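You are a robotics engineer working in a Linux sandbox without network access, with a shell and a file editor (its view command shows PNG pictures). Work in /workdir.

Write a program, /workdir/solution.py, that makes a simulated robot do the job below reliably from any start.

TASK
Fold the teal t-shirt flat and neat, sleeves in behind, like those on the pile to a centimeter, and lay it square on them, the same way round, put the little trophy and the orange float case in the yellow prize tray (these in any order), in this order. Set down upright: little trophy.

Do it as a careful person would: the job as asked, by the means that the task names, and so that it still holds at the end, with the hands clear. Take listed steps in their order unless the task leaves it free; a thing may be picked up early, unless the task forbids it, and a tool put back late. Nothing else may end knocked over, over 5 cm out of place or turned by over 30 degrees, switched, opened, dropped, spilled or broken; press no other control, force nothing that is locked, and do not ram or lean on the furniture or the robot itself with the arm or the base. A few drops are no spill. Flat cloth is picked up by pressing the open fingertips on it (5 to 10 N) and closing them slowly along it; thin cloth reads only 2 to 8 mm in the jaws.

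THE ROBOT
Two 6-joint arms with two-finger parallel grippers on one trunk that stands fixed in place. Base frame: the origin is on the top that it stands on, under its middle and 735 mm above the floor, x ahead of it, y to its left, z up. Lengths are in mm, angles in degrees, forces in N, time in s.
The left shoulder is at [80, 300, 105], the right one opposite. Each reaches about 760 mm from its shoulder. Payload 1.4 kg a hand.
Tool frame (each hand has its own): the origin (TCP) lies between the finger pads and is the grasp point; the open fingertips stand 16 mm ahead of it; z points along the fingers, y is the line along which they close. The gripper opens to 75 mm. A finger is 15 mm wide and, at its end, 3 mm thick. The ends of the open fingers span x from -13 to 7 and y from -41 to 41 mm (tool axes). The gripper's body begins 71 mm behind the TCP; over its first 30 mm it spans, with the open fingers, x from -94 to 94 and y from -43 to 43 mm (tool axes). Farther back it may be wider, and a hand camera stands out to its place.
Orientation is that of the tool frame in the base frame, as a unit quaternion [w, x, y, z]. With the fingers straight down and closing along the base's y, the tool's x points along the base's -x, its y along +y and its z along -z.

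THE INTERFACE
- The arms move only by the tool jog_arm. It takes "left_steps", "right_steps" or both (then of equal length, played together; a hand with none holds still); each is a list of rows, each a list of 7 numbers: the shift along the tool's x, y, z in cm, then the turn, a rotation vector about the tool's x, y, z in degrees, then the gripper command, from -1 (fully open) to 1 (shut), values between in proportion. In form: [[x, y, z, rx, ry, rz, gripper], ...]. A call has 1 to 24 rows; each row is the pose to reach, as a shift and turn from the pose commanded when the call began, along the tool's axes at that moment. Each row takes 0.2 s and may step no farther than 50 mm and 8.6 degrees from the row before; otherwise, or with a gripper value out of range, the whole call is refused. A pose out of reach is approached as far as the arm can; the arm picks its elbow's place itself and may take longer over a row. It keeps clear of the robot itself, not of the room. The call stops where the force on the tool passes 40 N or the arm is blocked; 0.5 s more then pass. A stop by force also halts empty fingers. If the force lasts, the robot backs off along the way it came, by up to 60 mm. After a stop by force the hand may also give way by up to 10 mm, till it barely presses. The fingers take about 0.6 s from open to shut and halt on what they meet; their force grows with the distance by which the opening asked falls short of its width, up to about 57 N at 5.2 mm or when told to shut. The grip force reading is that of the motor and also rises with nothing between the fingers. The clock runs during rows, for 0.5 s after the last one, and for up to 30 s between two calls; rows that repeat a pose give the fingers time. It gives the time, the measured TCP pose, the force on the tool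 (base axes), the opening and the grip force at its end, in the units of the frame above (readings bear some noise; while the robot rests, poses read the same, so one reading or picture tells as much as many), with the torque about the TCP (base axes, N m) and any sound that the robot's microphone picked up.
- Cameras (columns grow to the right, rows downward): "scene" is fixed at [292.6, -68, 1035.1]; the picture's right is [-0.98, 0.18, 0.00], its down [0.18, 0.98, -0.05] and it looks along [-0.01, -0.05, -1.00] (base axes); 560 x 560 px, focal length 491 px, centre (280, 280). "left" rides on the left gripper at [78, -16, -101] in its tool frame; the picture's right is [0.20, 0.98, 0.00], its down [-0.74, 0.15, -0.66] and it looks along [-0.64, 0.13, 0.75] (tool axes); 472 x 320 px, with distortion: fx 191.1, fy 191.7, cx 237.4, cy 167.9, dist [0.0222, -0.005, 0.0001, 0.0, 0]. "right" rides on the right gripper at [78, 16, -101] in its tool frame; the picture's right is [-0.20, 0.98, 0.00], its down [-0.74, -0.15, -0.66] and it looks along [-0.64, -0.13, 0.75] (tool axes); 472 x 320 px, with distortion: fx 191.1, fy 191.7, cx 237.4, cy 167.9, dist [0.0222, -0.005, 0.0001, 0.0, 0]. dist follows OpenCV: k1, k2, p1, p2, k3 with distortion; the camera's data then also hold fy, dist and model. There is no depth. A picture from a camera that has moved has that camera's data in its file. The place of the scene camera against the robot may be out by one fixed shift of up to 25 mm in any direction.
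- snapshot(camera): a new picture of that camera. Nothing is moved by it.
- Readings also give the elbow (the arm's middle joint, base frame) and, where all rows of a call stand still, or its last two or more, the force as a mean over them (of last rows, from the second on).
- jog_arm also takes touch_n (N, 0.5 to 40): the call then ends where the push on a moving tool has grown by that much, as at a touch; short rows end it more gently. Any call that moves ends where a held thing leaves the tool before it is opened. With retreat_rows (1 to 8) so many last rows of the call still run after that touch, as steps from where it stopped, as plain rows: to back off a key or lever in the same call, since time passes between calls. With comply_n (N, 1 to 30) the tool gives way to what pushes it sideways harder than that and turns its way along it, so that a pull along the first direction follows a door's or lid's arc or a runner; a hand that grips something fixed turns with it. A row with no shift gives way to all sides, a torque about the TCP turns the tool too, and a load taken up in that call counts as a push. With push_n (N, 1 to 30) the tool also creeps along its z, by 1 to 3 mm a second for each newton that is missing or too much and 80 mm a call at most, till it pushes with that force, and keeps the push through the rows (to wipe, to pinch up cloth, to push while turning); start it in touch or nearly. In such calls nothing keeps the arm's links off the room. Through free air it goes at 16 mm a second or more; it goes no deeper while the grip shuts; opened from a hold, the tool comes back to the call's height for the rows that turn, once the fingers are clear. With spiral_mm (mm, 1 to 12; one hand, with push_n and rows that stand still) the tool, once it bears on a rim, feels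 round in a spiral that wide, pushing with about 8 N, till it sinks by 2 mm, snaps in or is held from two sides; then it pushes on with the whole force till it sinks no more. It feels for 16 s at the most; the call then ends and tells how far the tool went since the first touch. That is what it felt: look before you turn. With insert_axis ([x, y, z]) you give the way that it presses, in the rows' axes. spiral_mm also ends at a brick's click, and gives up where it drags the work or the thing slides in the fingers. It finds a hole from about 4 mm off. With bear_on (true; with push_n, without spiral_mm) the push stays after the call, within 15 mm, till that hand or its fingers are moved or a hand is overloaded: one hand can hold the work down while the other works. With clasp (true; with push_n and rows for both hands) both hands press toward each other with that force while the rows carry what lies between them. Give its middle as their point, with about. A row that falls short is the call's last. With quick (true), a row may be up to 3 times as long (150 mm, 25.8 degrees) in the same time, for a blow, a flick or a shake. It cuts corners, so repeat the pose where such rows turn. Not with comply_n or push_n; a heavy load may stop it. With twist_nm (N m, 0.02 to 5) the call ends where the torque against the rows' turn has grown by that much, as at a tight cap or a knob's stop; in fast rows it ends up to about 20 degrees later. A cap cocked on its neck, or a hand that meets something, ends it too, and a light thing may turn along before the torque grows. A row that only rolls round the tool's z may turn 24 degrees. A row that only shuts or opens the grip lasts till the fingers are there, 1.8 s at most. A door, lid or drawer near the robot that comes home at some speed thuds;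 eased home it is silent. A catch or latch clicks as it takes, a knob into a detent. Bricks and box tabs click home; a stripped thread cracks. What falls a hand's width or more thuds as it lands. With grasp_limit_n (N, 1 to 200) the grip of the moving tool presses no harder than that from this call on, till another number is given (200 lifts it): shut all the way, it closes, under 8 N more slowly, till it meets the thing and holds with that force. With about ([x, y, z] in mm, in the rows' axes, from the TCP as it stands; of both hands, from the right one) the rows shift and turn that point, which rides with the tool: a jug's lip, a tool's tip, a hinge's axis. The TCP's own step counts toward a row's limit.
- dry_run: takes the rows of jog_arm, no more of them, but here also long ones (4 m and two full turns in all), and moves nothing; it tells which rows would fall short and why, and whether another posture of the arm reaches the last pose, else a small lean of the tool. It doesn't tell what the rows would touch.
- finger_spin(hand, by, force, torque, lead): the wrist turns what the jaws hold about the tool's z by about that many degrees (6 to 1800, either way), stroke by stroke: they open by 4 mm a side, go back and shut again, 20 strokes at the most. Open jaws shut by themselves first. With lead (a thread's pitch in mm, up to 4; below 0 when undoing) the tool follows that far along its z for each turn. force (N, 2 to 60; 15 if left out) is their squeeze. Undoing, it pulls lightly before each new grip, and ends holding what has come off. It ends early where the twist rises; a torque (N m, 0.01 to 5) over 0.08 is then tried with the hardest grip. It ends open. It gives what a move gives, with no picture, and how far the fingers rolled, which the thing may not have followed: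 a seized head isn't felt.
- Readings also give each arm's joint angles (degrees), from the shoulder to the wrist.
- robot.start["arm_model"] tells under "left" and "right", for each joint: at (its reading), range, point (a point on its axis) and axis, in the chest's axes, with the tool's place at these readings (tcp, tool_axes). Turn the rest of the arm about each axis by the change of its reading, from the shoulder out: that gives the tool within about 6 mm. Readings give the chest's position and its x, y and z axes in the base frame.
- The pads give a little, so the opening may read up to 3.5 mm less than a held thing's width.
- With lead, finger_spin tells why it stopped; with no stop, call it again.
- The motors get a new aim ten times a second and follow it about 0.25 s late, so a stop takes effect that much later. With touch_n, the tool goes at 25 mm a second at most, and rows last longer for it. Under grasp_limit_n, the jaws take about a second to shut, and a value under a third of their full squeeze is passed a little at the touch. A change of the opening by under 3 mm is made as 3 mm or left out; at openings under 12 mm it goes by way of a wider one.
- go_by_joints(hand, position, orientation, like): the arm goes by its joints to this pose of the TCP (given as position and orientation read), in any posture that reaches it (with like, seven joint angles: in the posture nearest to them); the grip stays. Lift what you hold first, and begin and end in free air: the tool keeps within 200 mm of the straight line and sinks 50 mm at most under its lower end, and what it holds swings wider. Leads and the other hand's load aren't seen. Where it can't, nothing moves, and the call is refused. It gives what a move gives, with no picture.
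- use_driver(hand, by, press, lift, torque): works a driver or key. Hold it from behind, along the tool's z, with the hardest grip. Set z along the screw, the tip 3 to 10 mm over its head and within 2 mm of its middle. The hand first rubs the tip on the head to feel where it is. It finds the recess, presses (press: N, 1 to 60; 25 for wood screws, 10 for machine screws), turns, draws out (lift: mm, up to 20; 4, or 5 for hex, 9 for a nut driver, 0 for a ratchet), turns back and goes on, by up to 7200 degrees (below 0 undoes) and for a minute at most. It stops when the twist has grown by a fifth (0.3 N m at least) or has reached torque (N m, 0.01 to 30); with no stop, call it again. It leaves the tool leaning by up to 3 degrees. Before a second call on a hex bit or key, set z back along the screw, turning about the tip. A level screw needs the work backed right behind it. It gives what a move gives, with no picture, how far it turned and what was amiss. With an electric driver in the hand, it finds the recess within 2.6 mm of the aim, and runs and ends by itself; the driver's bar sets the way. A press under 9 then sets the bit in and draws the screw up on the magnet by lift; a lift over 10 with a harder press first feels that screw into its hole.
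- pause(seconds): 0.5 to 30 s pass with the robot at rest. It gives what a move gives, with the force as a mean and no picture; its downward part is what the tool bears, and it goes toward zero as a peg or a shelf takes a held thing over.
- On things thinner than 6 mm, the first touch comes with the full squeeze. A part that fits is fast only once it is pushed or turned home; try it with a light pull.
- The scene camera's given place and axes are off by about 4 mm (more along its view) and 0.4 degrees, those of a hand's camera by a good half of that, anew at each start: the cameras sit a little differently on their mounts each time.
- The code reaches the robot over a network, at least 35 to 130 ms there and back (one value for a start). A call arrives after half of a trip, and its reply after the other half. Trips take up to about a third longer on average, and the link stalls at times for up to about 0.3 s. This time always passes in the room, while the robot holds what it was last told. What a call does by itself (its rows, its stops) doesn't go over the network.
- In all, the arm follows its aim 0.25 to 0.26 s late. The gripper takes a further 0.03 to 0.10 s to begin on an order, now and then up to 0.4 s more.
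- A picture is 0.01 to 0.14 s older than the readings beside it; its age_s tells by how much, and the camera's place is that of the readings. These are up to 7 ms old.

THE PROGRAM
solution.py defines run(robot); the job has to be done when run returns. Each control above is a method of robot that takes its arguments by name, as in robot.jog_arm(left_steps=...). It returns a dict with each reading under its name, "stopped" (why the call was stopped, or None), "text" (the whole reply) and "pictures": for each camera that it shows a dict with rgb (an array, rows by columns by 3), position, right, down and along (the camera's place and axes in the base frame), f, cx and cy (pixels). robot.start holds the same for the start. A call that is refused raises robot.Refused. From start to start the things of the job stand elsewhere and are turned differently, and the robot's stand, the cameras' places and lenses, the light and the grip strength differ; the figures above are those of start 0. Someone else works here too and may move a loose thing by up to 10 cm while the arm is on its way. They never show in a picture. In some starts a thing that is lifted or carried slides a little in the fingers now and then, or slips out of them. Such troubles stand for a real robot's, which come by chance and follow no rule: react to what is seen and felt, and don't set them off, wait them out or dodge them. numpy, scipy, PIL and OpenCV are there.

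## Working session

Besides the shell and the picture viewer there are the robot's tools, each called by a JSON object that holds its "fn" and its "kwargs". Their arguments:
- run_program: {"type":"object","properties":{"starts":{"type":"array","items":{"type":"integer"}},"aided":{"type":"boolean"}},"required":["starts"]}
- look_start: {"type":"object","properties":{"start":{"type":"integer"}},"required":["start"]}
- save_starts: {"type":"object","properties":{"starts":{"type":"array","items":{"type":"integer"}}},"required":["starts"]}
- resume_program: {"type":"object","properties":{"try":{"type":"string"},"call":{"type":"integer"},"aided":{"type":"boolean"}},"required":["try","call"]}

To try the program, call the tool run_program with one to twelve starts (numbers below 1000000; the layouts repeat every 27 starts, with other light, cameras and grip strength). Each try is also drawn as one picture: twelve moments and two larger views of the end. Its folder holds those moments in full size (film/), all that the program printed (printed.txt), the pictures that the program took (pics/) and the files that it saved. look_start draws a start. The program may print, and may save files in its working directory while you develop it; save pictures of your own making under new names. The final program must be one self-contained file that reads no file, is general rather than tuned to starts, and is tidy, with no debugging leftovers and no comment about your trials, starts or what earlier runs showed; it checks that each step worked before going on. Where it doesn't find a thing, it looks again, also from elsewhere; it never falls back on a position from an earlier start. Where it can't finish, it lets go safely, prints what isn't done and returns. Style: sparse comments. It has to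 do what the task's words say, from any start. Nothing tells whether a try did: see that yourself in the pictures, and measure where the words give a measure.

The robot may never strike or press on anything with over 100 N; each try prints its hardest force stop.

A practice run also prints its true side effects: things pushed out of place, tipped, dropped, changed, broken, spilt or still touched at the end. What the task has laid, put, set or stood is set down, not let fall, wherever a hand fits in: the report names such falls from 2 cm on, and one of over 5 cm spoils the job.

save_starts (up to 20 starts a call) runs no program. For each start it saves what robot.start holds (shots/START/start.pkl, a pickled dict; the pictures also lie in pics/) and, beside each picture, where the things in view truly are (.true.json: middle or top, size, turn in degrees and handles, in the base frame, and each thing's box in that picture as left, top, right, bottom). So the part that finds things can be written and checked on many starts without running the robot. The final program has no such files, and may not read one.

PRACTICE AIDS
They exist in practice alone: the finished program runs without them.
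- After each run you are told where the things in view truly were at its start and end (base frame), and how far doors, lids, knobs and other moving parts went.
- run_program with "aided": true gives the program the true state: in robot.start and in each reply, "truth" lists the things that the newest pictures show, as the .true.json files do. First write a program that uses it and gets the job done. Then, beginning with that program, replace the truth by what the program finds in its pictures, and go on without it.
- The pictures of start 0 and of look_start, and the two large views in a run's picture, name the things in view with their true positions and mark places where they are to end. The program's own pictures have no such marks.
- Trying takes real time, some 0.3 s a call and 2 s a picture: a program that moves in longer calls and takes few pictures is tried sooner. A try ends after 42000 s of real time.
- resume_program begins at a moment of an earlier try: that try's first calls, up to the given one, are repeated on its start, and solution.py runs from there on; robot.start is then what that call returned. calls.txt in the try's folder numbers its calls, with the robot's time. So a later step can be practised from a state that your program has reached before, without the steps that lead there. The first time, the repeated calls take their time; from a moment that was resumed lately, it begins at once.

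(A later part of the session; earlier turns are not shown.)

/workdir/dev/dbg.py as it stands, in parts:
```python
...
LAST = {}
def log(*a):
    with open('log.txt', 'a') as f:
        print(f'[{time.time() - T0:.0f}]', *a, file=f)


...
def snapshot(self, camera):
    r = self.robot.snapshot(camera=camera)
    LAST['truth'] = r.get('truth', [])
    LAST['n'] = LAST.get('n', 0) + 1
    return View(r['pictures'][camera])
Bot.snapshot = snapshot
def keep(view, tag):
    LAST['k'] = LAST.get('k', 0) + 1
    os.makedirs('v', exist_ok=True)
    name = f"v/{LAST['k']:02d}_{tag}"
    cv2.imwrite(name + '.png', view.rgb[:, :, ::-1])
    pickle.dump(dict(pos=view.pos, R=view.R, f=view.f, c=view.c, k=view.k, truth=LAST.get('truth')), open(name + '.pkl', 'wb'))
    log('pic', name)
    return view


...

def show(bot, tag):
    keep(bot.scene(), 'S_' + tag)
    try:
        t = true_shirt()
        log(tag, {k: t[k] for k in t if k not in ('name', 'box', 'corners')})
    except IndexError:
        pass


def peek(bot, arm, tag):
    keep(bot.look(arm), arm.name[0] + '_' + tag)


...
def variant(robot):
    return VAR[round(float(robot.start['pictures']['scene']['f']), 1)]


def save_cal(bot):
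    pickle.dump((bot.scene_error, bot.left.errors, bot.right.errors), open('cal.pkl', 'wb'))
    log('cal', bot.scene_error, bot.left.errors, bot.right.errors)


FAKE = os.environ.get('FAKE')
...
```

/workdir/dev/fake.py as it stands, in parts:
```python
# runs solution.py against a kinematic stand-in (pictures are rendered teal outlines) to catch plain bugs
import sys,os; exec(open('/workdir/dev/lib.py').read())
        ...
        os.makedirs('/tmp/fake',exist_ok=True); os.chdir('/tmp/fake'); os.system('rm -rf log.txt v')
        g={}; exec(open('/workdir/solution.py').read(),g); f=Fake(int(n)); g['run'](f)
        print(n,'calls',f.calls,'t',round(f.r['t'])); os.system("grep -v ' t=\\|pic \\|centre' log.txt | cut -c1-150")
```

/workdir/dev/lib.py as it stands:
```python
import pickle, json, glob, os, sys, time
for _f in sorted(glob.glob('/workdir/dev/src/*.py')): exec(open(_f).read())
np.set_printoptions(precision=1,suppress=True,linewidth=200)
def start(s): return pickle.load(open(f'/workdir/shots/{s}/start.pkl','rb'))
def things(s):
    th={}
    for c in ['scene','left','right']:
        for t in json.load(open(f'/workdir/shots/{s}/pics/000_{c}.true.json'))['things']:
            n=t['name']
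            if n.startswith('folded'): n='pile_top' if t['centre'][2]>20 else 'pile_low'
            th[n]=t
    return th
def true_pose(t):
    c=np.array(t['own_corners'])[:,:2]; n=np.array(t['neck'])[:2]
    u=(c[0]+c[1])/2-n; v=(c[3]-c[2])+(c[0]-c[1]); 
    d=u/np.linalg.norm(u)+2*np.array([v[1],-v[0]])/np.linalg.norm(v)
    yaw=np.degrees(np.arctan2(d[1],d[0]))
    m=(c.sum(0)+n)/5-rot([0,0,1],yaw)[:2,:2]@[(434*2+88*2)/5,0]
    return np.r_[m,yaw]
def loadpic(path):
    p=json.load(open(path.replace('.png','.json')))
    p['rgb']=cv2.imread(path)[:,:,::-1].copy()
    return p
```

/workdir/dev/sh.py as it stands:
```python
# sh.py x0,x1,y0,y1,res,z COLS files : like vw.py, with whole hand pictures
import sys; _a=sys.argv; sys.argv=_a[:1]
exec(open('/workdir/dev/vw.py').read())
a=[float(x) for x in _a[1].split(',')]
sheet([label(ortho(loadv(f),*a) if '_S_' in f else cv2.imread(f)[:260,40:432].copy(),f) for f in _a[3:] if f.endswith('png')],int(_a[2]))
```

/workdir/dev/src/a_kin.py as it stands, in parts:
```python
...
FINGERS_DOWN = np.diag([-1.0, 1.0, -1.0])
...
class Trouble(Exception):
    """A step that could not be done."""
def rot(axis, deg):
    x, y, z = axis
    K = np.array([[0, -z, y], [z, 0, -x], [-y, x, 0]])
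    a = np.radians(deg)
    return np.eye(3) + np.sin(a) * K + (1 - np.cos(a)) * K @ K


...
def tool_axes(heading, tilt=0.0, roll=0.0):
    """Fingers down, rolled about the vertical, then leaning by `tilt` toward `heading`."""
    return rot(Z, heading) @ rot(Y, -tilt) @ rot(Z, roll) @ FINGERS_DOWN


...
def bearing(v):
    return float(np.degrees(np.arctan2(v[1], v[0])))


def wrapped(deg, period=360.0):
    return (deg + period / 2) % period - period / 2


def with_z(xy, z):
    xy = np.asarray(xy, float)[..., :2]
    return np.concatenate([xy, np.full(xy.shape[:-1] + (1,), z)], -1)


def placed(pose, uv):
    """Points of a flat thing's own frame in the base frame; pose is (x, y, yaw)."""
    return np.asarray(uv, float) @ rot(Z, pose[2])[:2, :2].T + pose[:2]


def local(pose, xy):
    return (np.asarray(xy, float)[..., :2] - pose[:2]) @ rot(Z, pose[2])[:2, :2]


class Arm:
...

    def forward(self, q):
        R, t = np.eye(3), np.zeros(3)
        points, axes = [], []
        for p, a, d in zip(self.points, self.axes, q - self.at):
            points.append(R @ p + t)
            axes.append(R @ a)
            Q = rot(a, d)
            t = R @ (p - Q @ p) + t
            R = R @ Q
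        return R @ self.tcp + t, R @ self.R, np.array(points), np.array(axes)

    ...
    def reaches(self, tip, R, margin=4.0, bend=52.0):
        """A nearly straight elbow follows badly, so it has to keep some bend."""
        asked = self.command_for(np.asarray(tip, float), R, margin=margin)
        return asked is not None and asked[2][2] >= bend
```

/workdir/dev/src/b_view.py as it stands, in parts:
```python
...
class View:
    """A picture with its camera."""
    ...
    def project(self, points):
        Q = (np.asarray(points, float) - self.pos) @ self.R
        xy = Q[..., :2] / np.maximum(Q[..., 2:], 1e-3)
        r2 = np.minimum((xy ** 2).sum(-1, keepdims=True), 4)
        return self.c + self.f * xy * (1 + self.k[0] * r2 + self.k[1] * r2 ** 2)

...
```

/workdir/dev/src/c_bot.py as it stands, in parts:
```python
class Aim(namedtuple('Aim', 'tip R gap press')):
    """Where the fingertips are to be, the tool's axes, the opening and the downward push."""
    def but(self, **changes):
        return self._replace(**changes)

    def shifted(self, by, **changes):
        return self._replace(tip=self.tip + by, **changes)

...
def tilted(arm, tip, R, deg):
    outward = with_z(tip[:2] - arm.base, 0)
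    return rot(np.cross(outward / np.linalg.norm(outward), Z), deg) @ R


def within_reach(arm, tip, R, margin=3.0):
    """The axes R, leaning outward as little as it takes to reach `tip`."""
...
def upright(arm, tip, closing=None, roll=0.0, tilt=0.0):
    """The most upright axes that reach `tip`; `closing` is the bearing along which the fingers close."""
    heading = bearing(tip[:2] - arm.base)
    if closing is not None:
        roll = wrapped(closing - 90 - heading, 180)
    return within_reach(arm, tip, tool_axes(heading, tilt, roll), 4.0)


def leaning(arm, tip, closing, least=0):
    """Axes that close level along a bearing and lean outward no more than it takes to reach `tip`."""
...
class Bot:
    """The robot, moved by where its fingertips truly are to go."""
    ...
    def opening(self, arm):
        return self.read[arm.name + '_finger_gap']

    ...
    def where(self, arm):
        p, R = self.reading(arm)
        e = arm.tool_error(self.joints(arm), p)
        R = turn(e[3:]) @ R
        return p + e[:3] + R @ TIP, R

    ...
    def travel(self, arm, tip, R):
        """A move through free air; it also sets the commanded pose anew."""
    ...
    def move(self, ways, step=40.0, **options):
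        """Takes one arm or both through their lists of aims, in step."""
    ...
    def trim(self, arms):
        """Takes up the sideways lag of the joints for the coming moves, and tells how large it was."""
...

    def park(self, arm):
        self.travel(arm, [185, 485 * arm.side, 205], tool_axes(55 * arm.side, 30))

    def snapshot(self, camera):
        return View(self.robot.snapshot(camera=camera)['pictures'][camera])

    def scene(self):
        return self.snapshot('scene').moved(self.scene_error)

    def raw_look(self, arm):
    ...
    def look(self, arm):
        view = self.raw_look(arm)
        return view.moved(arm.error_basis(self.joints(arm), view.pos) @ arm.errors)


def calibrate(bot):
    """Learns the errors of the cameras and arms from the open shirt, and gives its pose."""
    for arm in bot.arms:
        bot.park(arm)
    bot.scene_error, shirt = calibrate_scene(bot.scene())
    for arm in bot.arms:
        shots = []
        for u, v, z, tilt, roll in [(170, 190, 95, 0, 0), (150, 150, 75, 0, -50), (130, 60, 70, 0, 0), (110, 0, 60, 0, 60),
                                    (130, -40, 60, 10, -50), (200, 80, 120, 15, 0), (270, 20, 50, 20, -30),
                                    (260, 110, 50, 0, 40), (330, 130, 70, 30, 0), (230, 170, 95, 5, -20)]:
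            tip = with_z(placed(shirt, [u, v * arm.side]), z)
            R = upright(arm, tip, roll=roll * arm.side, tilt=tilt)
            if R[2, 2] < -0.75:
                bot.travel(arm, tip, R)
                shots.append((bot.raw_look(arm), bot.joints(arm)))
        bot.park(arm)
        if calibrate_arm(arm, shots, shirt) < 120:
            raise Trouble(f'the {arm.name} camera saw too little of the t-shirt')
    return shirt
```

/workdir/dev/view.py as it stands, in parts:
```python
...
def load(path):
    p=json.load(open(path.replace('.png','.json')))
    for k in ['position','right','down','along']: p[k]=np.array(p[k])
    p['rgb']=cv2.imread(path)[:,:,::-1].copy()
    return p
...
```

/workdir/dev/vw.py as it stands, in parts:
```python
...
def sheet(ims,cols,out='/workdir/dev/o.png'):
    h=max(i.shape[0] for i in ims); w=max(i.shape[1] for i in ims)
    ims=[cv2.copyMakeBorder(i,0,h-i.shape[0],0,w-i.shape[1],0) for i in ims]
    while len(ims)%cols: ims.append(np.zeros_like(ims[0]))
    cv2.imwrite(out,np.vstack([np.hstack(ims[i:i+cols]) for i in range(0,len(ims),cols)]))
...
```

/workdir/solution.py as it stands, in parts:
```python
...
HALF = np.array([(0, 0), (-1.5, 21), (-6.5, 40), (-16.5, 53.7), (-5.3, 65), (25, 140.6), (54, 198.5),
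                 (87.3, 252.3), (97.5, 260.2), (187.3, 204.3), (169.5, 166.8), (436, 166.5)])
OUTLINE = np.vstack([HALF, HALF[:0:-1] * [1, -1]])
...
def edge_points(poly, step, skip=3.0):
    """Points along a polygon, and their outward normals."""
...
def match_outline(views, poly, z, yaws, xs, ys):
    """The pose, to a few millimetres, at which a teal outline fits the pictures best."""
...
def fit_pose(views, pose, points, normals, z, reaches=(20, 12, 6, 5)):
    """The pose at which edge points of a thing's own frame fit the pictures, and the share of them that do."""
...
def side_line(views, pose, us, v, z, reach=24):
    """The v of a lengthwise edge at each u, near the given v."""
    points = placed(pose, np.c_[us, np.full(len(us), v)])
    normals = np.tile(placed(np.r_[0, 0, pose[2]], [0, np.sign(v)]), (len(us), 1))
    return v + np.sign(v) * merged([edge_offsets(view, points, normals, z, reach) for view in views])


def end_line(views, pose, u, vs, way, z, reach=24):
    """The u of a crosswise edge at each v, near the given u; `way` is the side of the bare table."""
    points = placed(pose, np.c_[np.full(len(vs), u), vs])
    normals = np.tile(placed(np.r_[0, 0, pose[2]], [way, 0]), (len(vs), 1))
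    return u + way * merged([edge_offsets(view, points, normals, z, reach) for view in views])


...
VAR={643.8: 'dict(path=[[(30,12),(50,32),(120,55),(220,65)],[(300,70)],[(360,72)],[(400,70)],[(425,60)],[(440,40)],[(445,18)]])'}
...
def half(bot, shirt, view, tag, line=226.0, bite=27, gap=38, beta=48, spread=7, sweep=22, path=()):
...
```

```bash
cd /workdir; grep -v ' t=\|pic ' runs/021_start21/log.txt | cut -c1-330; python3 dev/sh.py 200,660,-200,200,1.4,8 4 runs/021_start21/v/*_S_[2-4h]*.png
```

```text
[6] strip [124.5   2.4  -0.7] 0.6423841059602649
[40] floors [5.5 8.6]
[80] gaps [2.2, 2.2]
[123] leg (220, 65) hem [429.1 425.1] neck [228.4   9.3] fold [  nan 143.2 142.8 142.3 142.7]
[147] leg (300, 70) hem [429.1 425.1] neck [320.4  10.3] fold [  nan 175.1   nan   nan   nan]
[170] leg (360, 72) hem [429.1 426.1] neck [380.4  11. ] fold [206.1 221.  221.7 214.  218.3]
[194] leg (400, 70) hem [429.1 426.1] neck [422.4  10.5] fold [222.9 220.4 219.3 218.6 219.1]
[214] leg (425, 60) hem [431.1 429.1] neck [444.4  10.7] fold [232.4 231.1 230.  229.  229.1]
[232] leg (440, 40) hem [437.1 436.1] neck [455.4  10.8] fold [241.5 239.4 238.3 237.5 239.3]
[247] leg (445, 18) hem [438.1 437. ] neck [458.5   8.9] fold [245.7 243.9 242.3 242.  244. ]
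[287] half {'centre': [469.0, 1.0, 13.0], 'top_z': 42.0, 'own_corners': [[564.0, 39.0, 8.0], [559.0, -42.0, 10.0], [502.0, 36.0, 14.0], [463.0, -21.0, 6.0]], 'lies_open': 0.3, 'neck': [583.0, 7.0, 2.0]}
```

View /workdir/dev/o.png

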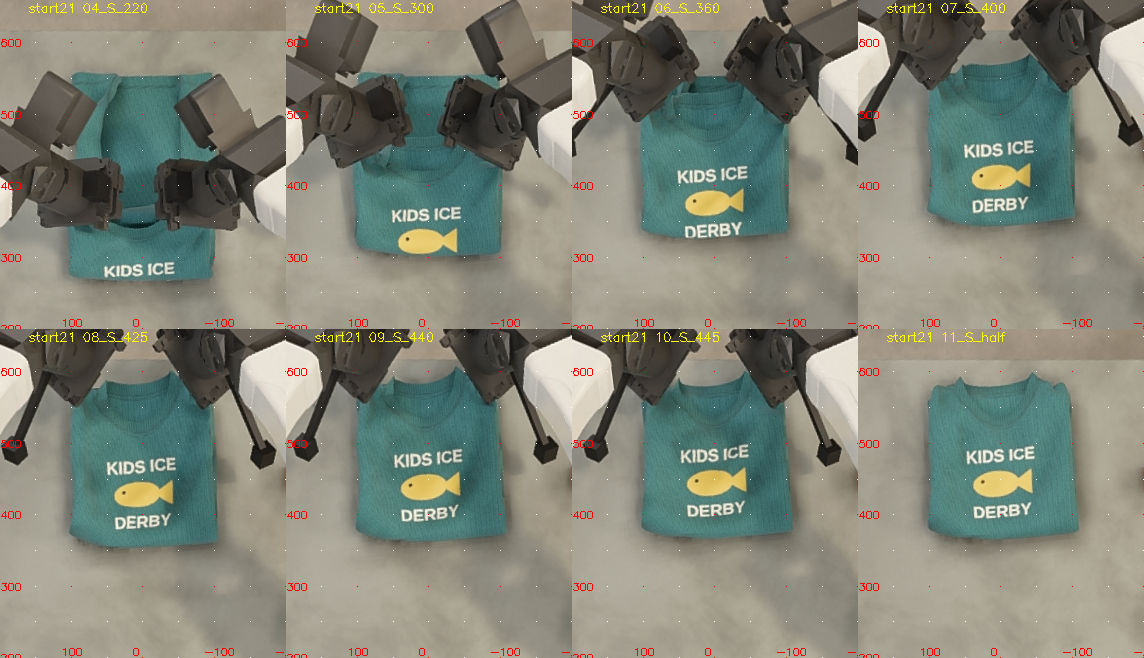

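```bash
cd /workdir
cat > /tmp/t.py <<'E'
exec(open('/workdir/dev/vw.py').read())
ims=[]
for s in [1,3,12,14,22,17]:
    st=start(s); th=things(s)
    for n,cams in [('little trophy',['scene','right']),('orange float case',['scene','right']),('yellow prize tray',['scene','right'])]:
      for c in cams:
        v=View(st['pictures'][c]); uv=v.project(np.array(th[n]['centre'])); h=50 if 'tray' in n else 22
        if 'tray' in n and c=='right': h=100
        im=cv2.getRectSubPix(v.rgb,(2*h,2*h),(float(uv[0]),float(uv[1])))[:,:,::-1]
        ims.append(cv2.resize(im,(170,170),interpolation=cv2.INTER_CUBIC))
sheet(ims,6)
E
python3 /tmp/t.py
```

```text
(no output)
```

View /workdir/dev/o.png

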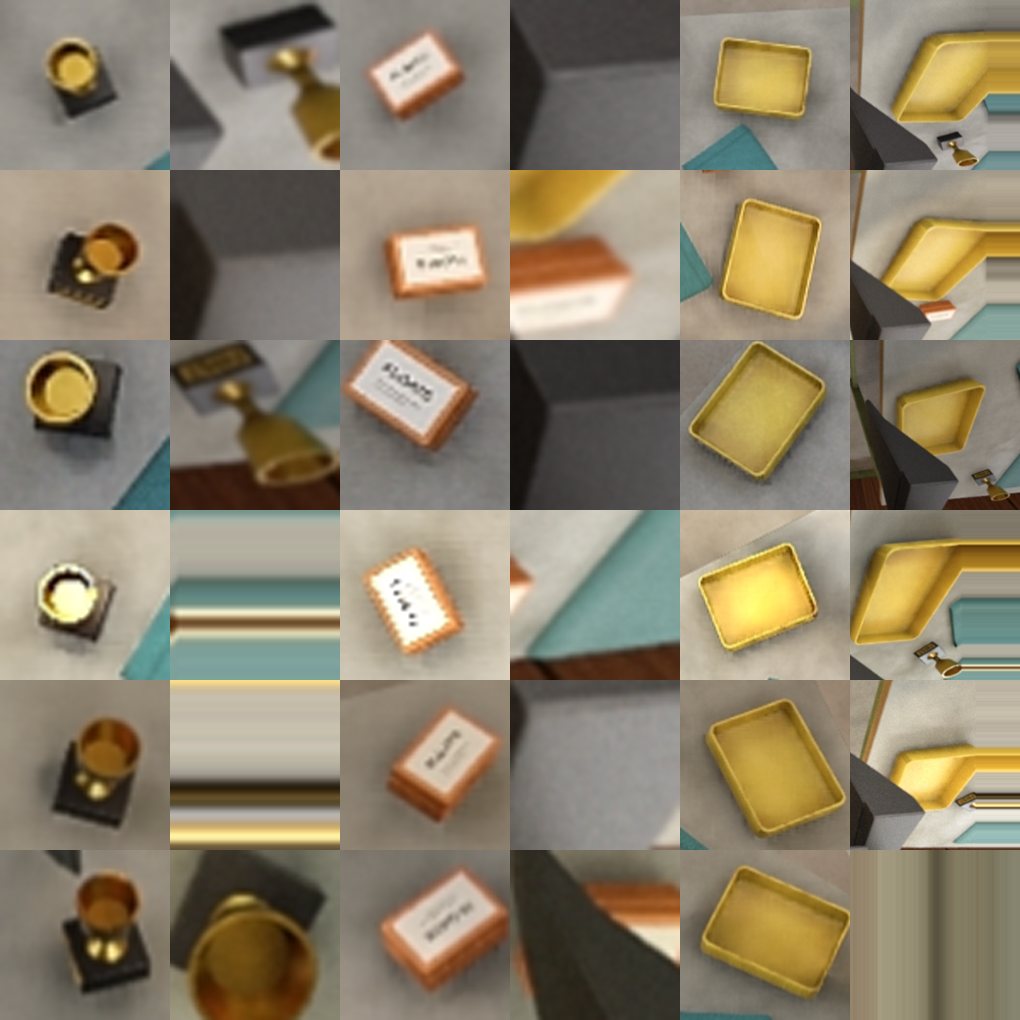

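```bash
cd /workdir; cat > dev/src/e_fold.py <<'E'


EDGE, NORMAL = edge_points(OUTLINE, 6)
SLEEVE_TIP, HEM_CORNER = HALF[8], HALF[11]
HALF_STRIP = 91.5
P = dict(hem=(13, 30, 0), roll=80, lines=(100, 94), pull=1, end=468, top=66)  #D

# Where the open fingers come down, their axes and opening, their way while closing, and the way farther into the cloth.
Pinch = namedtuple('Pinch', 'xy R gap shift deeper')


def unit(deg):
    return rot(Z, deg)[:2, 0]


def hover(bot, aims):
    """Brings the fingertips exactly over their places on the cloth."""
    for arm, aim in aims.items():
        if np.linalg.norm(arm.aim.tip - aim.tip) > 60:
            bot.travel(arm, aim.tip + 65 * Z, aim.R)
    for height in (34, 22, 17):
        bot.move({arm: [aim.shifted(height * Z)] for arm, aim in aims.items()})
        if bot.trim(aims) < 2 and height < 30:
            break


def touch_down(bot, aims):
    hover(bot, aims)
    bot.move({arm: [aim.shifted(6 * Z), aim.but(press=2.5)] for arm, aim in aims.items()})
    for arm in aims:
        arm.aim = arm.aim.but(tip=with_z(arm.aim.tip, bot.where(arm)[0][2]))


def rise(bot, arms, height=55):
    bot.move({arm: [arm.aim.shifted(z * Z, press=0) for z in (2, 18, height)] for arm in arms})


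def slide(bot, pose, goal, spots, z):
    """Presses lightly on the cloth at each arm's spot and slides it to the goal."""
    aims, ways = {}, {}
    for arm, uv in spots.items():
        a, b = with_z(placed(pose, uv), z), with_z(placed(goal, uv), z)
        far = max((a, b), key=arm.distance)
        aims[arm] = Aim(a, upright(arm, far + 20 * Z, roll=-0.6 * bearing(far[:2] - arm.base) * (uv[0] < 150)), 30, 0)
        ways[arm] = (b - a) * (1 + 7 / (np.linalg.norm(b - a) + 3))
    touch_down(bot, aims)
    bot.move({arm: [arm.aim.but(press=3.5), arm.aim.shifted(way, press=3.5)] for arm, way in ways.items()}, step=20)
    rise(bot, spots)
    bot.park(*spots)


def shut_along(bot, shifts, press):
    k = int(max(arm.aim.gap for arm in shifts) / 7)
    bot.move({arm: [arm.aim.shifted(with_z(shift, 0) * i / k, gap=arm.aim.gap * (1 - i / k), press=press) for i in [*range(k + 1), k]]
              for arm, shift in shifts.items()})


def pinch(bot, pinches, z=0.0, least=0.8):
    """Pinches up the cloth with each hand, and tells where its two fingertips came down."""
    touched, left = {}, pinches
    for attempt in range(4):
        touch_down(bot, {arm: Aim(with_z(p.xy + 5 * attempt * p.deeper, z), p.R, p.gap, 0) for arm, p in left.items()})
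        for arm, p in left.items():
            tip, R = bot.where(arm)
            touched[arm] = tip[:2] + np.outer([1, -1], R[:2, 1]) * p.gap / 2
        shut_along(bot, {arm: p.shift for arm, p in left.items()}, 6 + attempt)
        log('gaps', [bot.opening(a) for a in left])  #D
        left = {arm: p for arm, p in left.items() if bot.opening(arm) < least}
        if not left:
            return touched
        for arm in left: peek(bot, arm, 'miss')  #D
        bot.move({arm: [arm.aim.shifted(3 * Z, gap=p.gap, press=0), arm.aim.shifted(25 * Z, gap=p.gap, press=0)] for arm, p in left.items()})
    raise Trouble('the cloth could not be pinched up')


def check_held(bot, arms):
    if any(bot.opening(arm) < 0.4 for arm in arms):
        raise Trouble('the cloth slipped out of the fingers')


def let_go(bot, ways, gap):
    """Opens the hands and draws them out along their ways, which strokes the pinched cloth flat."""
    bot.move({arm: [arm.aim.shifted(with_z(way * share, z), gap=gap) for share, z in ((0, 1), (0, 2), (1, 7), (1, 25), (1, 60))]
              for arm, way in ways.items()}, step=30)
    bot.park(*ways)


class Shirt:
    """The t-shirt on the table: its pose, and those of its edges that lie still."""

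    def __init__(self, pose):
        self.pose, self.points, self.normals = pose, EDGE, NORMAL
        self.half = {1: None, -1: None}

    def track(self, view, guess=None, least=0.25):
        guess = self.pose if guess is None else guess
        self.pose, share = fit_pose([view], guess, self.points, self.normals, 3)
        log('track', self.pose, round(share, 2))  #D
        if FAKE: self.pose, share = np.array(guess, float), 1  #D
        if share < least:
            raise Trouble('the t-shirt does not lie as it should')

    def lift_side(self, side):
        keep = self.points[:, 1] * side < 60
        self.points, self.normals = self.points[keep], self.normals[keep]

    def add_fold(self, view, side):
        us = np.arange(20.0, 426, 6)
        vs = side_line([view], self.pose, us, side * (HALF_STRIP + 4), 6, 30)
        if FAKE: vs = us * 0 + side * 92  #D
        seen = np.isfinite(vs)
        log('fold', side, vs[::6])  #D
        if seen.mean() < 0.5:
            raise Trouble('a side did not fold in')
        self.points = np.vstack([self.points, np.c_[us, vs][seen]])
        self.normals = np.vstack([self.normals, np.tile([0, side], (seen.sum(), 1))])
        self.half[side] = side * np.interp(np.arange(437), us[seen], vs[seen])


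def folding_place(bot, shirt, side, things):
    """Where both hands reach a side of the t-shirt best, with the cloth clear of all else, and what that costs."""
    arm, other = bot.arms[::side]
    edge = shirt.points[::2]
    best = np.inf, None
    for x in range(60, 140, 5):
        for y in range(-100, 101, 5):
            goal = np.array([x, y, 0.0])
            gap = clearance(placed(goal, edge), things)
            cost = (max(0, other.distance(placed(goal, [424, 154 * side])) - 595) + 0.03 * np.linalg.norm(goal[:2] - shirt.pose[:2])
                    + max(0, 145 - arm.distance(placed(goal, SLEEVE_TIP * [1, side]))) + 2.5 * max(0, 14 - gap) + 0.05 * abs(y))
            if cost < best[0]:
                best = cost, goal
    return best


def fold_side(bot, shirt, side):
    """Lays one side with its sleeve over the back: the near hand takes the sleeve, the far one the hem."""
    arm, other = bot.arms[::side]

    def spot(u, v):
        return placed(shirt.pose, [u, v * side])

    out, corner = unit(shirt.pose[2] + 103 * side), unit(shirt.pose[2] + 45 * side)
    sleeve, hem = spot(*SLEEVE_TIP) - 9 * out, spot(*HEM_CORNER) - (P['hem'][0] + 4) * corner
    R = upright(other, with_z(hem, 10), tilt=38)
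    gap, shift = P['hem'][1], np.zeros(2)
    if P['hem'][2]:  #D
        c = R[:2, 1] * np.sign(R[1, 1]) * side  #D
        hem, shift = spot(436 - P['hem'][2], 166.5 - P['hem'][0]) + c * gap / 2, -c * gap / 2  #D
    touched = pinch(bot, {other: Pinch(hem, R, gap, shift, -corner),
                          arm: Pinch(sleeve, upright(arm, with_z(sleeve, 20), closing=bearing(out)), 28, -14 * out, -out)})
    grips = {hand: min(local(shirt.pose, tips) * [1, side], key=lambda uv: uv[1]) for hand, tips in touched.items()}
    starts = {hand: hand.aim.but(press=0) for hand in grips}
    begins = {hand: local(shirt.pose, hand.aim.tip) * [1, side] for hand in grips}
    ends = {arm: 2 * P['lines'][0] - grips[arm][1], other: 2 * P['lines'][1] - grips[other][1]}
    log('grips', grips[arm], grips[other], 'tilt', np.degrees(np.arccos(-R[2, 2])))  #D
    shirt.lift_side(side)

    def at(hand, t):
        (u, v), start = begins[hand], starts[hand]
        share = 0.35 * (1 - np.cos(np.pi * t)) + 0.3 * t
        tip = with_z(spot(u, v + (ends[hand] - v) * share), start.tip[2] + 2 + 9 * t + 0.4 * (v - ends[hand]) * np.sin(np.pi * t))
        if hand is arm:
            return Aim(tip, tilted(arm, tip, rot(Z, -26 * side * t) @ start.R, 30 * min(1, t / 0.75)), 0, 0)
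        return Aim(tip, rot(start.R[:, 2], P['roll'] * side * t) @ start.R, 0, 0)

    for part in (range(9), range(9, 17)):
        bot.move({hand: [at(hand, k / 16) for k in part] for hand in grips}, step=45)
        check_held(bot, grips)
        view = bot.scene()
        shirt.track(view, least=0.1)
    for attempt in range(3):
        us = np.arange(20.0, 426, 6)
        wide = side * side_line([view], shirt.pose, us, side * (HALF_STRIP + 8), 6, 22) - HALF_STRIP
        keep(view, 'S_held')  #D
        log('held', wide[::6] + HALF_STRIP, [local(shirt.pose, bot.where(h)[0])[1] * side for h in (arm, other)], ends.values())  #D
        if not attempt: [peek(bot, h, 'held') for h in (arm, other)]  #D
        excess = {hand: np.nanmedian(wide[near]) if np.isfinite(wide[near]).sum() > 3 else 0.0
                  for hand, near in ((arm, us < 170), (other, us > 340))}
        if attempt == 2 or max(excess.values()) < 2.5 or not P['pull']:
            break
        for hand in grips:
            ends[hand] -= np.clip(2 * excess[hand], 0, 24)
        bot.move({hand: [at(hand, 1).shifted(8 * Z), at(hand, 1)] for hand in grips})
        view = bot.scene()
        shirt.track(view, least=0.1)
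    let_go(bot, {hand: 12 * unit(shirt.pose[2] - 90 * side) for hand in (arm, other)}, 18)
    view = bot.scene()
    show(bot, 'flap', view)  #D
    shirt.track(view)
    shirt.add_fold(view, side)


def fold_in_half(bot, shirt):
    """Draws the shoulders low over the strip to its hem, so that the sleeves end inside and the front on top."""
    yaw, pinches = shirt.pose[2], {}
    for arm in bot.arms:
        out = unit(yaw + 132 * arm.side)
        corner = placed(shirt.pose, [9, arm.side * np.median(shirt.half[arm.side][20:45])])
        pinches[arm] = Pinch(corner - 10 * out, tool_axes(yaw - 138 * arm.side, 25), 38, -19 * out, -out)
    touched = pinch(bot, pinches, z=2, least=1.2)
    grips = {arm: max(local(shirt.pose, tips), key=lambda uv: uv[0]) for arm, tips in touched.items()}
    starts = {arm: local(shirt.pose, arm.aim.tip) for arm in grips}
    log('grips', *grips.values())  #D

    def at(arm, share, z):
        u, v = starts[arm]
        u += (P['end'] - grips[arm][0] - u) * share
        tip = with_z(placed(shirt.pose, [u, v + 7 * arm.side * min(1, 4 * share)]), z)
        return Aim(tip, tool_axes(yaw - (138 - 96 * share) * arm.side, 25), 0, 0)

    top = P['top']
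    bot.move({arm: [at(arm, *point) for point in ((0, 12), (0.05, 30), (0.22, top - 15), (0.46, top - 5), (0.7, top), (0.89, top))] for arm in grips})
    check_held(bot, grips)
    if bot.trim(grips) > 12:
        raise Trouble('the hands were held back')
    bot.move({arm: [at(arm, *point) for point in ((0.95, top - 10), (0.99, 40), (1, 18))] for arm in grips})
    show(bot, 'halfheld')  #D
    let_go(bot, {arm: 22 * unit(yaw + 48 * arm.side) for arm in grips}, 22)
    return np.r_[placed(shirt.pose, [352, 0]), yaw + 180]


def fold(bot, pose, things):
    """Folds the t-shirt on the table, and tells about where the packet lies."""
    shirt = Shirt(pose)
    side = min((1, -1), key=lambda side: folding_place(bot, shirt, side, things)[0])
    for first in (True, False):
        cost, goal = folding_place(bot, shirt, side, things)
        log('goal', goal, cost)  #D
        arm, other = bot.arms[::side]
        spots = {arm: (50, 125 * side), other: (50, -125 * side)} if first else {other: (70, -60 * side), arm: (330, -60 * side)}
        if np.linalg.norm(goal[:2] - shirt.pose[:2]) > 6:
            slide(bot, shirt.pose, goal, spots, 0 if first else 4)
            shirt.track(bot.scene(), goal)
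        fold_side(bot, shirt, side)
        side = -side
    return fold_in_half(bot, shirt)
E
cat > dev/src/f_stack.py <<'E'


def shove(bot, arm, pose, goal, z=6.0, lag=(10, 11)):
    """Presses the open fingers on the packet's middle and slides and turns it to the goal."""
    a, b = with_z(pose[:2], z), with_z(goal[:2], z)
    angle = wrapped(goal[2] - pose[2])
    angle += np.clip(2 * angle, -lag[1], lag[1])
    b = b + (b - a) * lag[0] / (np.linalg.norm(b - a) + 4)
    first, last = (bearing(p[:2] - arm.base) for p in (a, b))
    R = rot(Z, (first + last - angle) / 2) @ FINGERS_DOWN
    R = within_reach(arm, max((a, b), key=arm.distance) + 12 * Z, R)
    bot.travel(arm, a + 90 * Z, R)
    bot.move({arm: [Aim(a + 45 * Z, R, 70, 0)]})
    bot.trim([arm])
    bot.move({arm: [Aim(a + 10 * Z, R, 70, 0), Aim(a, R, 70, 3)]}, step=15)
    level = bot.where(arm)[0][2]
    log('shove', arm.name, pose, goal, 'level', level, 'tilt', np.degrees(np.arccos(-R[2, 2])))  #D
    count = int(max(abs(angle) / 7.5, np.linalg.norm(b - a) / 22)) + 1
    bot.move({arm: [Aim(with_z(a + (b - a) * t, level), rot(Z, angle * t) @ R, 70, 4) for t in np.linspace(0, 1, count + 1)]})
    rise(bot, [arm], 80)
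    bot.park(arm)


def bring_beside(bot, pose, pile, things):
    """Turns the packet the same way round as the pile and slides it to the pile's right."""
    beside = np.r_[placed(pile, [0, -235]), pile[2]]
    spots = np.stack(np.meshgrid(np.arange(220, 380, 10.0), np.arange(-80, 160, 10.0)), -1).reshape(-1, 2)
    room = min(spots, key=lambda xy: 10 * max(0, 170 - clearance(xy, things)) + 0.2 * np.linalg.norm(xy - beside[:2])
               + max(0, min(arm.distance(xy) for arm in bot.arms) - 360))
    for attempt in range(8):
        pose, size = packet_on_table(bot, pose)
        angle, off = wrapped(beside[2] - pose[2]), local(beside, pose)
        log('packet', pose, size, 'to go', angle, off)  #D
        if abs(angle) < 3 and abs(off[0]) < 5 and abs(off[1]) < 12 or attempt == 7:
            break
        if abs(angle) < 25:
            goal = beside
        elif np.linalg.norm(pose[:2] - room) > 25:
            goal = np.r_[room, pose[2]]
        else:
            goal = np.r_[room, beside[2]]
        shove(bot, min(bot.arms, key=lambda arm: max(arm.distance(pose), arm.distance(goal))), pose, goal)
        pose = goal
    if abs(angle) > 10 or np.linalg.norm(off) > 30:
        raise Trouble('the folded t-shirt could not be brought to the pile')
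    return pose, size


def edge_axes(yaw, lean, forward):
    """Closing across the packet, with the fingers leaning toward its middle and forward."""
    return rot(Z, yaw - 90) @ rot(Y, -lean) @ rot(X, forward) @ rot(Z, 90) @ FINGERS_DOWN


def draw_onto_pile(bot, pose, size, pile):
    """Takes the packet by its left edge, lifts that edge over the pile and draws the rest after it."""
    arm, left = bot.left, unit(pose[2] + 90)
    bite, along = 26, P['along']
    edge = placed(pose, [along, size[1] / 2])
    v0, v1 = local(pile, edge)[1] - bite, size[1] / 2 - bite + P['slack']
    way = [with_z(placed(pile, [along, v]), z) for v, z in ((v0, 40), (v0 + 10, 100), (-60, 105), (10, 100), (v1 - 17, 85), (v1, 56))]
    forward = next((deg for deg in range(0, 41, 3) if all(arm.reaches(tip, edge_axes(pile[2], 35, deg)) for tip in way)), 40)
    R = edge_axes(pose[2], 20, forward)
    for attempt in range(3):
        xy = edge - (bite + 5 * attempt - 19) * left
        bot.travel(arm, with_z(xy, 90), R)
        for z in (60, 46):
            bot.move({arm: [Aim(with_z(xy, z), R, 38, 0)]})
            bot.trim([arm])
        bot.move({arm: [Aim(with_z(xy, 14), R, 38, 0), Aim(with_z(xy, 5), R, 38, 3)]}, step=15)
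        arm.aim = arm.aim.but(tip=with_z(xy, bot.where(arm)[0][2]))
        log('edge down', local(pose, bot.where(arm)[0]), arm.aim.tip[2], 'forward', forward)  #D
        shut_along(bot, {arm: -19 * left}, 6)
        log('gap', bot.opening(arm))  #D
        if bot.opening(arm) > 3:
            break
        bot.move({arm: [arm.aim.shifted(3 * Z, gap=38, press=0), arm.aim.shifted(70 * Z, gap=38, press=0)]})
    else:
        raise Trouble('the folded t-shirt could not be gripped')
    axes = [R] + [edge_axes(pile[2], 35, forward)] * 5
    aims = [Aim(tip, R, 0, 0) for tip, R in zip(way, axes)]
    bot.move({arm: aims[:4]}, step=25)
    check_held(bot, [arm])
    bot.trim([arm])
    bot.move({arm: aims[4:]}, step=25)
    show(bot, 'laid'); peek(bot, arm, 'laid'); log('laid', local(pile, bot.where(arm)[0]))  #D
    let_go(bot, {arm: 30 * unit(pile[2] + 90)}, 24)


def stack(bot, pose, pile, things):
    pose, size = bring_beside(bot, pose, pile, things)
    draw_onto_pile(bot, pose, size, pile)
    show(bot, 'onpile')  #D
    pile_views(bot, pile)
E
cat > dev/src/g_main.py <<'E'


CARRY_Z = 42.0


def way_around(a, b, obstacle, room=70):
    """The places from a to b, by a detour where the straight line comes too near the obstacle."""
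    def nearest(places):
        line = np.vstack([np.linspace(p, q, 30) for p, q in zip([a] + places, places)])
        return np.linalg.norm(line - obstacle, axis=1).min()

    ways = [[b]] + [[obstacle + r * unit(deg), b] for r in (85, 110, 140) for deg in range(0, 360, 20)]
    room = min(room, *(np.linalg.norm(p - obstacle) - 2 for p in (a, b)))
    return min(ways, key=lambda way: 20 * max(0, room - nearest(way)) + np.linalg.norm(np.diff([a] + way, axis=0), axis=1).sum())


def grasp_axes(arm, pose, square):
    """Axes that close across a small thing's width."""
    tip = with_z(pose, CARRY_Z + 8)
    across = bearing(tip[:2] - arm.base) + 90
    return leaning(arm, tip, across + wrapped(pose[2] + 90 - across, 90 if square else 180))


def pick(bot, arm, name, pose):
    """Grips a small thing low down, and tells where it stood."""
    for _ in range(4):
        R = grasp_axes(arm, pose, name == TROPHY)
        bot.travel(arm, with_z(pose, 85), R)
        seen = look_closely(bot, arm, name, pose)
        moved, pose = np.linalg.norm(seen[:2] - pose[:2]), seen
        if moved < 15:
            break
    R = grasp_axes(arm, pose, name == TROPHY)
    for z in (64, 34, 20):
        bot.move({arm: [Aim(with_z(pose, z), R, 62, 0)]})
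        bot.trim([arm])
    peek(bot, arm, 'low')  #D
    bot.move({arm: [Aim(with_z(pose, 4), R, 62, 0), Aim(with_z(pose, 2), R, 62, 1.5)]})
    level = bot.where(arm)[0][2]
    bot.move({arm: [Aim(with_z(pose, level + 1), R, 0, 0)]}, grasp_limit_n=14)
    log('grip', name, 'level', level, 'gap', bot.opening(arm), 'tilt', np.degrees(np.arccos(-R[2, 2])))  #D
    return pose


def put_in_tray(bot, name, pose, tray, other):
    arm = bot.right
    pose = pick(bot, arm, name, pose)
    held = arm.aim
    bot.move({arm: [held.shifted(8 * Z), held.shifted(CARRY_Z * Z)]}, step=20)
    peek(bot, arm, 'lifted')  #D
    outward = bearing(tray[:2] - arm.base)
    along = outward + wrapped(tray[2] + 90 - outward, 180)
    slot = tray[:2] + unit(along) * (32 if name == TROPHY else -24)
    angle = wrapped(along + 90 - bearing(held.R[:2, 1]))
    places = way_around(pose[:2], slot, other[:2]) if name != TROPHY else [slot]
    bot.move({arm: [Aim(with_z(xy, held.tip[2] + CARRY_Z), rot(Z, angle * (k + 1) / len(places)) @ held.R, 0, 0) for k, xy in enumerate(places)]}, step=30)
    look_closely(bot, arm, TRAY, tray)
    bot.trim([arm])
    bot.move({arm: [arm.aim.shifted(-24 * Z)]})
    bot.trim([arm])
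    bot.move({arm: [arm.aim.but(tip=with_z(slot, held.tip[2] + 7)), arm.aim.but(tip=with_z(slot, held.tip[2] + 3), press=2)]}, step=8)
    log('set', bot.where(arm)[0] - with_z(slot, held.tip[2]), bot.opening(arm))  #D
    bot.move({arm: [arm.aim.but(gap=48, press=0)] * 3})
    bot.move({arm: [arm.aim.shifted(20 * Z), arm.aim.shifted(85 * Z)]}, step=25)
    look_closely(bot, arm, name, np.r_[slot, along])
    bot.park(arm)


def fill_tray(bot):
    found = survey(bot)
    for name in sorted((TROPHY, CASE), key=lambda name: bot.right.distance(found[name])):
        put_in_tray(bot, name, found[name], found[TRAY], found[TROPHY])
        found = survey(bot)


def run(robot):
    P.update(along=6, slack=2, **eval(variant(robot)))  #D
    bot = Bot(robot)
    pose = calibrate(bot)
    save_cal(bot)  #D
    found = survey(bot)
    pile = find_pile(bot)
    things = footprints(found, pile)
    try:
        stack(bot, fold(bot, pose, things), pile, things)
    except Trouble as trouble:
        print('shirt', trouble)
        bot.move({arm: [arm.aim.shifted(z * Z, gap=30, press=0) for z in (0, 2, 60)] for arm in bot.arms})
        bot.park(*bot.arms)
    fill_tray(bot)
E
cat > dev/src/d_find.py <<'E'


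TRAY, TROPHY, CASE = 'yellow prize tray', 'little trophy', 'orange float case'
LENGTH, WIDTH = 229.0, 189.0
SIZES = {TRAY: (100, 130, 28), TROPHY: (34, 34, 52), CASE: (50, 34, 22)}
# A folded t-shirt, with its collar toward -u.
PACKET = np.array([(-100, 0), (-103, 35), (-114, 53), (-92, 92), (112, 92), (112, -92), (-92, -92), (-114, -53), (-103, -35)], float)


def footprints(found, pile):
    """What stands on the table, as poses and half sizes; the camera's pole is one of them."""
    things = [(found[name], np.array(SIZES[name][:2]) / 2) for name in found]
    pole = [(np.array([0, 0, deg]), np.array([46, 19])) for deg in range(0, 180, 45)]
    return things + pole + [(pile, np.array([LENGTH, WIDTH + 14]) / 2)]


def clearance(points, things):
    """The least gap between the points and the things; below zero where they overlap."""
    beyond = np.array([np.abs(local(pose, points)) - half for pose, half in things])
    return (np.linalg.norm(np.maximum(beyond, 0), axis=-1) + np.minimum(beyond.max(-1), 0)).min()


def measure_packet(views, guess, z, yaws=range(-45, 46, 3), span=90):
    """The pose of a folded t-shirt near the guess, and its length and width."""
    grid = np.arange(-span - 140, span + 141, 4.0)
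    score, pose = match_outline(views, PACKET, z, guess[2] + np.array(yaws), guess[0] + grid, guess[1] + grid)
    if score < 0.35:
        raise Trouble('a folded t-shirt was not found')
    us, vs = np.arange(-75, 96, 5.0), np.arange(-70, 71, 4.0)
    for reach in (24, 16):
        left, right = (side_line(views, pose, us, v, z, reach) for v in (96, -96))
        fold, collar = end_line(views, pose, 112, vs, 1, z, reach), end_line(views, pose, -106, vs, -1, z, reach)
        if min(np.isfinite(edge).sum() for edge in (left, right, fold, collar)) < 6:
            raise Trouble('the edges of a folded t-shirt were not seen')
        slopes = [np.polyfit(at[np.isfinite(edge)], edge[np.isfinite(edge)], 1)[0] for at, edge in ((us, left), (us, right), (-vs, fold))]
        low = np.array([np.nanpercentile(collar, 4), np.nanpercentile(right, 15)])
        high = np.array([np.nanpercentile(fold, 85), np.nanpercentile(left, 85)])
        pose = np.r_[placed(pose, (low + high) / 2), pose[2] + np.degrees(np.dot(slopes, [0.4, 0.4, 0.2]))]
    return pose, high - low


def packet_on_table(bot, guess):
    view = bot.scene()
    show(bot, 'packet', view)  #D
    if FAKE: return np.array(guess), np.array([229, 189])  #D
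    return measure_packet([view], guess, 12)


def pile_views(bot, pile):
    """Pictures from above the pile, across it both ways and along it."""
    arm, views = bot.left, []
    for u, v, heading in ((0, 48, 90), (18, 0, 0), (0, -48, -90)):
        tip = with_z(placed(pile, [u, v]), 130)
        outward = bearing(tip[:2] - arm.base)
        bot.travel(arm, tip, tool_axes(outward, 0, np.clip(pile[2] + heading - outward, -100, 100)))
        views.append(bot.look(arm))
        keep(views[-1], 'l_pile')  #D
    bot.park(arm)
    return views


def truth_of(name):  #D
    t = max([t for t in LAST['all'].values() if t['name'] == name], key=lambda t: t['centre'][2])  #D
    return np.r_[t['centre'][:2], t['yaw']]  #D


def find_pile(bot):
    bot.travel(bot.left, [290, 370, 150], tool_axes(10))
    peek(bot, bot.left, 'first')  #D
    pile = truth_of('folded teal t-shirt') - [0, 0, 90]
    pile_views(bot, pile)
    return pile


def survey(bot):
    keep(bot.scene(), 'S_survey')
    return {name: truth_of(name) for name in SIZES}


def look_closely(bot, arm, name, pose):
    peek(bot, arm, 'close_' + name.split()[-1])
    return truth_of(name)
E
python3 - <<'E'
import re
p='/workdir/dev/src/c_bot.py'; s=open(p).read()
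s=s.replace('''    def park(self, arm):
        self.travel(arm, [185, 485 * arm.side, 205], tool_axes(55 * arm.side, 30))
''','''    def park(self, *arms):
        for arm in arms:
            self.travel(arm, [185, 485 * arm.side, 205], tool_axes(55 * arm.side, 30))
''').replace('''    for arm in bot.arms:
        bot.park(arm)
    bot.scene_error''','''    bot.park(*bot.arms)
    bot.scene_error''').replace('''        return self.snapshot('scene').moved(self.scene_error)
''','''        view = self.snapshot('scene').moved(self.scene_error)
        for arm in self.arms:
            joints = arm.forward(self.joints(arm))[2]
            for point in np.vstack([np.linspace(joints[k], joints[k + 1], 12) for k in (1, 2, 3)]):
                radius = 48 * view.f[0] / (view.pos[2] - point[2])
                cv2.circle(view.free, np.round(view.project(point)).astype(int).tolist(), int(radius), 0, -1)
        return view
''')
open(p,'w').write(s)
p='/workdir/dev/src/a_kin.py'; s=open(p).read()
s=s.replace('''    def forward(self, q):''','''    def distance(self, point):
        return np.linalg.norm(point[:2] - self.base)

    def forward(self, q):''')
open(p,'w').write(s)
p='/workdir/dev/dbg.py'; s=open(p).read()
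s=s.replace("""    LAST['n'] = LAST.get('n', 0) + 1
""","""    for t in LAST['truth']:
        if 'centre' in t: LAST.setdefault('all', {})[t['name'] + str(t['name'].startswith('folded') and t['centre'][2] > 20)] = t
""").replace("""def show(bot, tag):
    keep(bot.scene(), 'S_' + tag)""","""def show(bot, tag, view=None):
    keep(view or bot.scene(), 'S_' + tag)""").replace("truth=LAST.get('truth'))","truth=LAST.get('truth'), all=LAST.get('all'), free=view.free > 0)")
s=s.replace("return VAR[round(float(robot.start['pictures']['scene']['f']), 1)]","return VAR.get(round(float(robot.start['pictures']['scene']['f']), 1), '{}')")
open(p,'w').write(s)
E
cat > dev/build.py <<'E'
import sys, pickle, glob, re
# build.py final | build.py [experiment.py] start:variant ...
src=''.join(open(f).read() for f in sorted(glob.glob('/workdir/dev/src/*.py')))
args=sys.argv[1:]
if args==['final']:
    src=''.join(l for l in src.splitlines(True) if not l.rstrip().endswith('#D'))
    src=re.sub(r'\n{4,}','\n\n\n',src)
else:
    exp=open(args.pop(0)).read() if args and args[0].endswith('.py') else ''
    table={}
    for a in args:
        s,v=a.split(':',1)
        st=pickle.load(open(f'/workdir/shots/{s}/start.pkl','rb'))
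        k=round(float(st['pictures']['scene']['f']),1); assert k not in table
        table[k]=v
    src+=open('/workdir/dev/dbg.py').read()+f'\nVAR={table}\n'+exp
compile(src,'solution.py','exec')
open('/workdir/solution.py','w').write(src)
E
python3 dev/build.py; for s in 15 20 2 7; do python3 dev/fake.py $s 2>&1 | grep -v 'track\|gaps\|held\|fold \|grips\|cal ' | cut -c1-130; done
```

```text
[5] goal [ 75. -55.   0.] 5.023404877625956
[6] goal [90. 30.  0.] 30.36454985959801
[8] packet [442.  30. 180.] [229 189] to go -164.0 [-20.8  -4.5]
[8] shove left [442.  30. 180.] [340. -80. 180.] level 0.6511508459086777 tilt 9.37500000000001
[8] packet [340. -80. 180.] [229 189] to go -164.0 [-149.2  -82.2]
[8] shove right [340. -80. 180.] [340. -80.  16.] level 0.056761228250111984 tilt 0.0
[8] packet [340. -80.  16.] [229 189] to go 0.0 [-149.2  -82.2]
[8] shove left [340. -80.  16.] [460.8  40.1  16. ] level 0.3520124488000551 tilt 10.499999999999991
[8] packet [460.8  40.1  16. ] [229 189] to go 0.0 [0. 0.]
[8] edge down [ 3.3 92.1] 0.7644784545628465 forward 0
[9] gap 3
[9] edge down [ 3.3 87.2] 0.7660340636646676 forward 0
[9] gap 3
[9] edge down [ 3.3 82.2] 0.7676849840287954 forward 0
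[9] gap 3
[9] grip orange float case level 0.660303921334009 gap 3 tilt 0.0
[9] set [-0.5  1.3  1.3] 3
[9] grip little trophy level 1.1070470954332752 gap 3 tilt 1.9999999999999472
[10] set [-1.   1.2  0.9] 3
shirt the folded t-shirt could not be gripped
15 calls 148 t 227
[5] goal [75. 55.  0.] 5.615552897767545
[6] goal [ 75. -55.   0.] 6.05
[7] packet [427. -55. 180.] [229 189] to go 178.0 [ -69.5 -267.7]
[7] shove left [427. -55. 180.] [370. 150. 180.] level 0.8243715698328327 tilt 16.87500000000001
[7] packet [370. 150. 180.] [229 189] to go 178.0 [-133.6  -64.8]
[8] shove left [370. 150. 180.] [370. 150.  -2.] level 0.066157358330452 tilt 0.0
[8] packet [370. 150.  -2.] [229 189] to go 0.0 [-133.6  -64.8]
[8] shove left [370. 150.  -2.] [505.8 210.1  -2. ] level 0.25410013784927976 tilt 6.750000000000002
[8] packet [505.8 210.1  -2. ] [229 189] to go 0.0 [0. 0.]
[8] edge down [-3.5 87.8] 0.20120421749130735 forward 39
[8] gap 3
[8] edge down [-3.6 82.9] 0.18558443140895164 forward 39
[8] gap 3
[8] edge down [-3.6 78. ] 0.17036156510328127 forward 39
[8] gap 3
[8] grip little trophy level 0.747500783404142 gap 3 tilt 0.0
[9] set [-1.3 -0.1 -0.4] 3
[9] grip orange float case level 0.9290796443629095 gap 3 tilt 15.999999999999995
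[9] set [-3.7 -0.3 -0.2] 3
shirt the folded t-shirt could not be gripped
20 calls 146 t 224
[5] goal [ 75. -55.   0.] 6.086039379354359
[6] goal [75. 55.  0.] 6.05
[7] packet [427.  55. 180.] [229 189] to go -164.0 [  -9. -112.]
[7] shove left [427.  55. 180.] [360. 110. 180.] level 0.7753920819021314 tilt 1.5000000000000442
[8] packet [360. 110. 180.] [229 189] to go -164.0 [-58.2 -40.6]
[8] shove left [360. 110. 180.] [360. 110.  16.] level 0.16460514646632873 tilt 0.0
[8] packet [360. 110.  16.] [229 189] to go 0.0 [-58.2 -40.6]
[8] shove left [360. 110.  16.] [404.8 165.1  16. ] level 0.29568654967781427 tilt 0.0
[8] packet [404.8 165.1  16. ] [229 189] to go 0.0 [0. 0.]
[8] edge down [ 2.4 90.8] 0.16931295426954485 forward 6
[8] gap 3
[8] edge down [ 2.3 85.9] 0.16754855661725188 forward 6
[8] gap 3
[8] edge down [ 2.3 80.9] 0.1661470428704277 forward 6
[8] gap 3
[8] grip orange float case level 1.1280294713835488 gap 3 tilt 4.000000000000042
[9] set [-1.8  0.2  0.2] 3
[9] grip little trophy level 0.9446189196164454 gap 3 tilt 7.999999999999981
[9] set [-2.6  0.2 -0.7] 3
shirt the folded t-shirt could not be gripped
2 calls 146 t 221
[5] goal [ 75. -55.   0.] 6.609459404022694
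[6] goal [75. 55.  0.] 6.05
[7] packet [427.  55. 180.] [229 189] to go 158.0 [ 51.3 -38.7]
[8] shove left [427.  55. 180.] [340.  90. 180.] level 0.5299785264453369 tilt 1.8749999999999298
[8] packet [340.  90. 180.] [229 189] to go 158.0 [-42.5 -38.9]
[8] shove left [340.  90. 180.] [340.  90. -22.] level -0.20980274752861305 tilt 0.0
[8] packet [340.  90. -22.] [229 189] to go 0.0 [-42.5 -38.9]
[8] shove left [340.  90. -22.] [394.  110.1 -22. ] level 0.18699329689052036 tilt 0.0
[8] packet [394.  110.1 -22. ] [229 189] to go 0.0 [0. 0.]
[8] edge down [-2.4 87.4] -0.37737842314377623 forward 36
[8] gap 3
[8] edge down [-2.5 82.4] -0.39599270302138656 forward 36
[8] gap 3
[8] edge down [-2.6 77.5] -0.4143168927860206 forward 36
[8] gap 3
[9] grip little trophy level 0.8412001196556531 gap 3 tilt 10.000000000000012
[9] set [-2.8  0.8 -1.3] 3
[9] grip orange float case level 1.0269892183588158 gap 3 tilt 14.0
[9] set [-3.3  1.  -0.6] 3
shirt the folded t-shirt could not be gripped
7 calls 145 t 221
```

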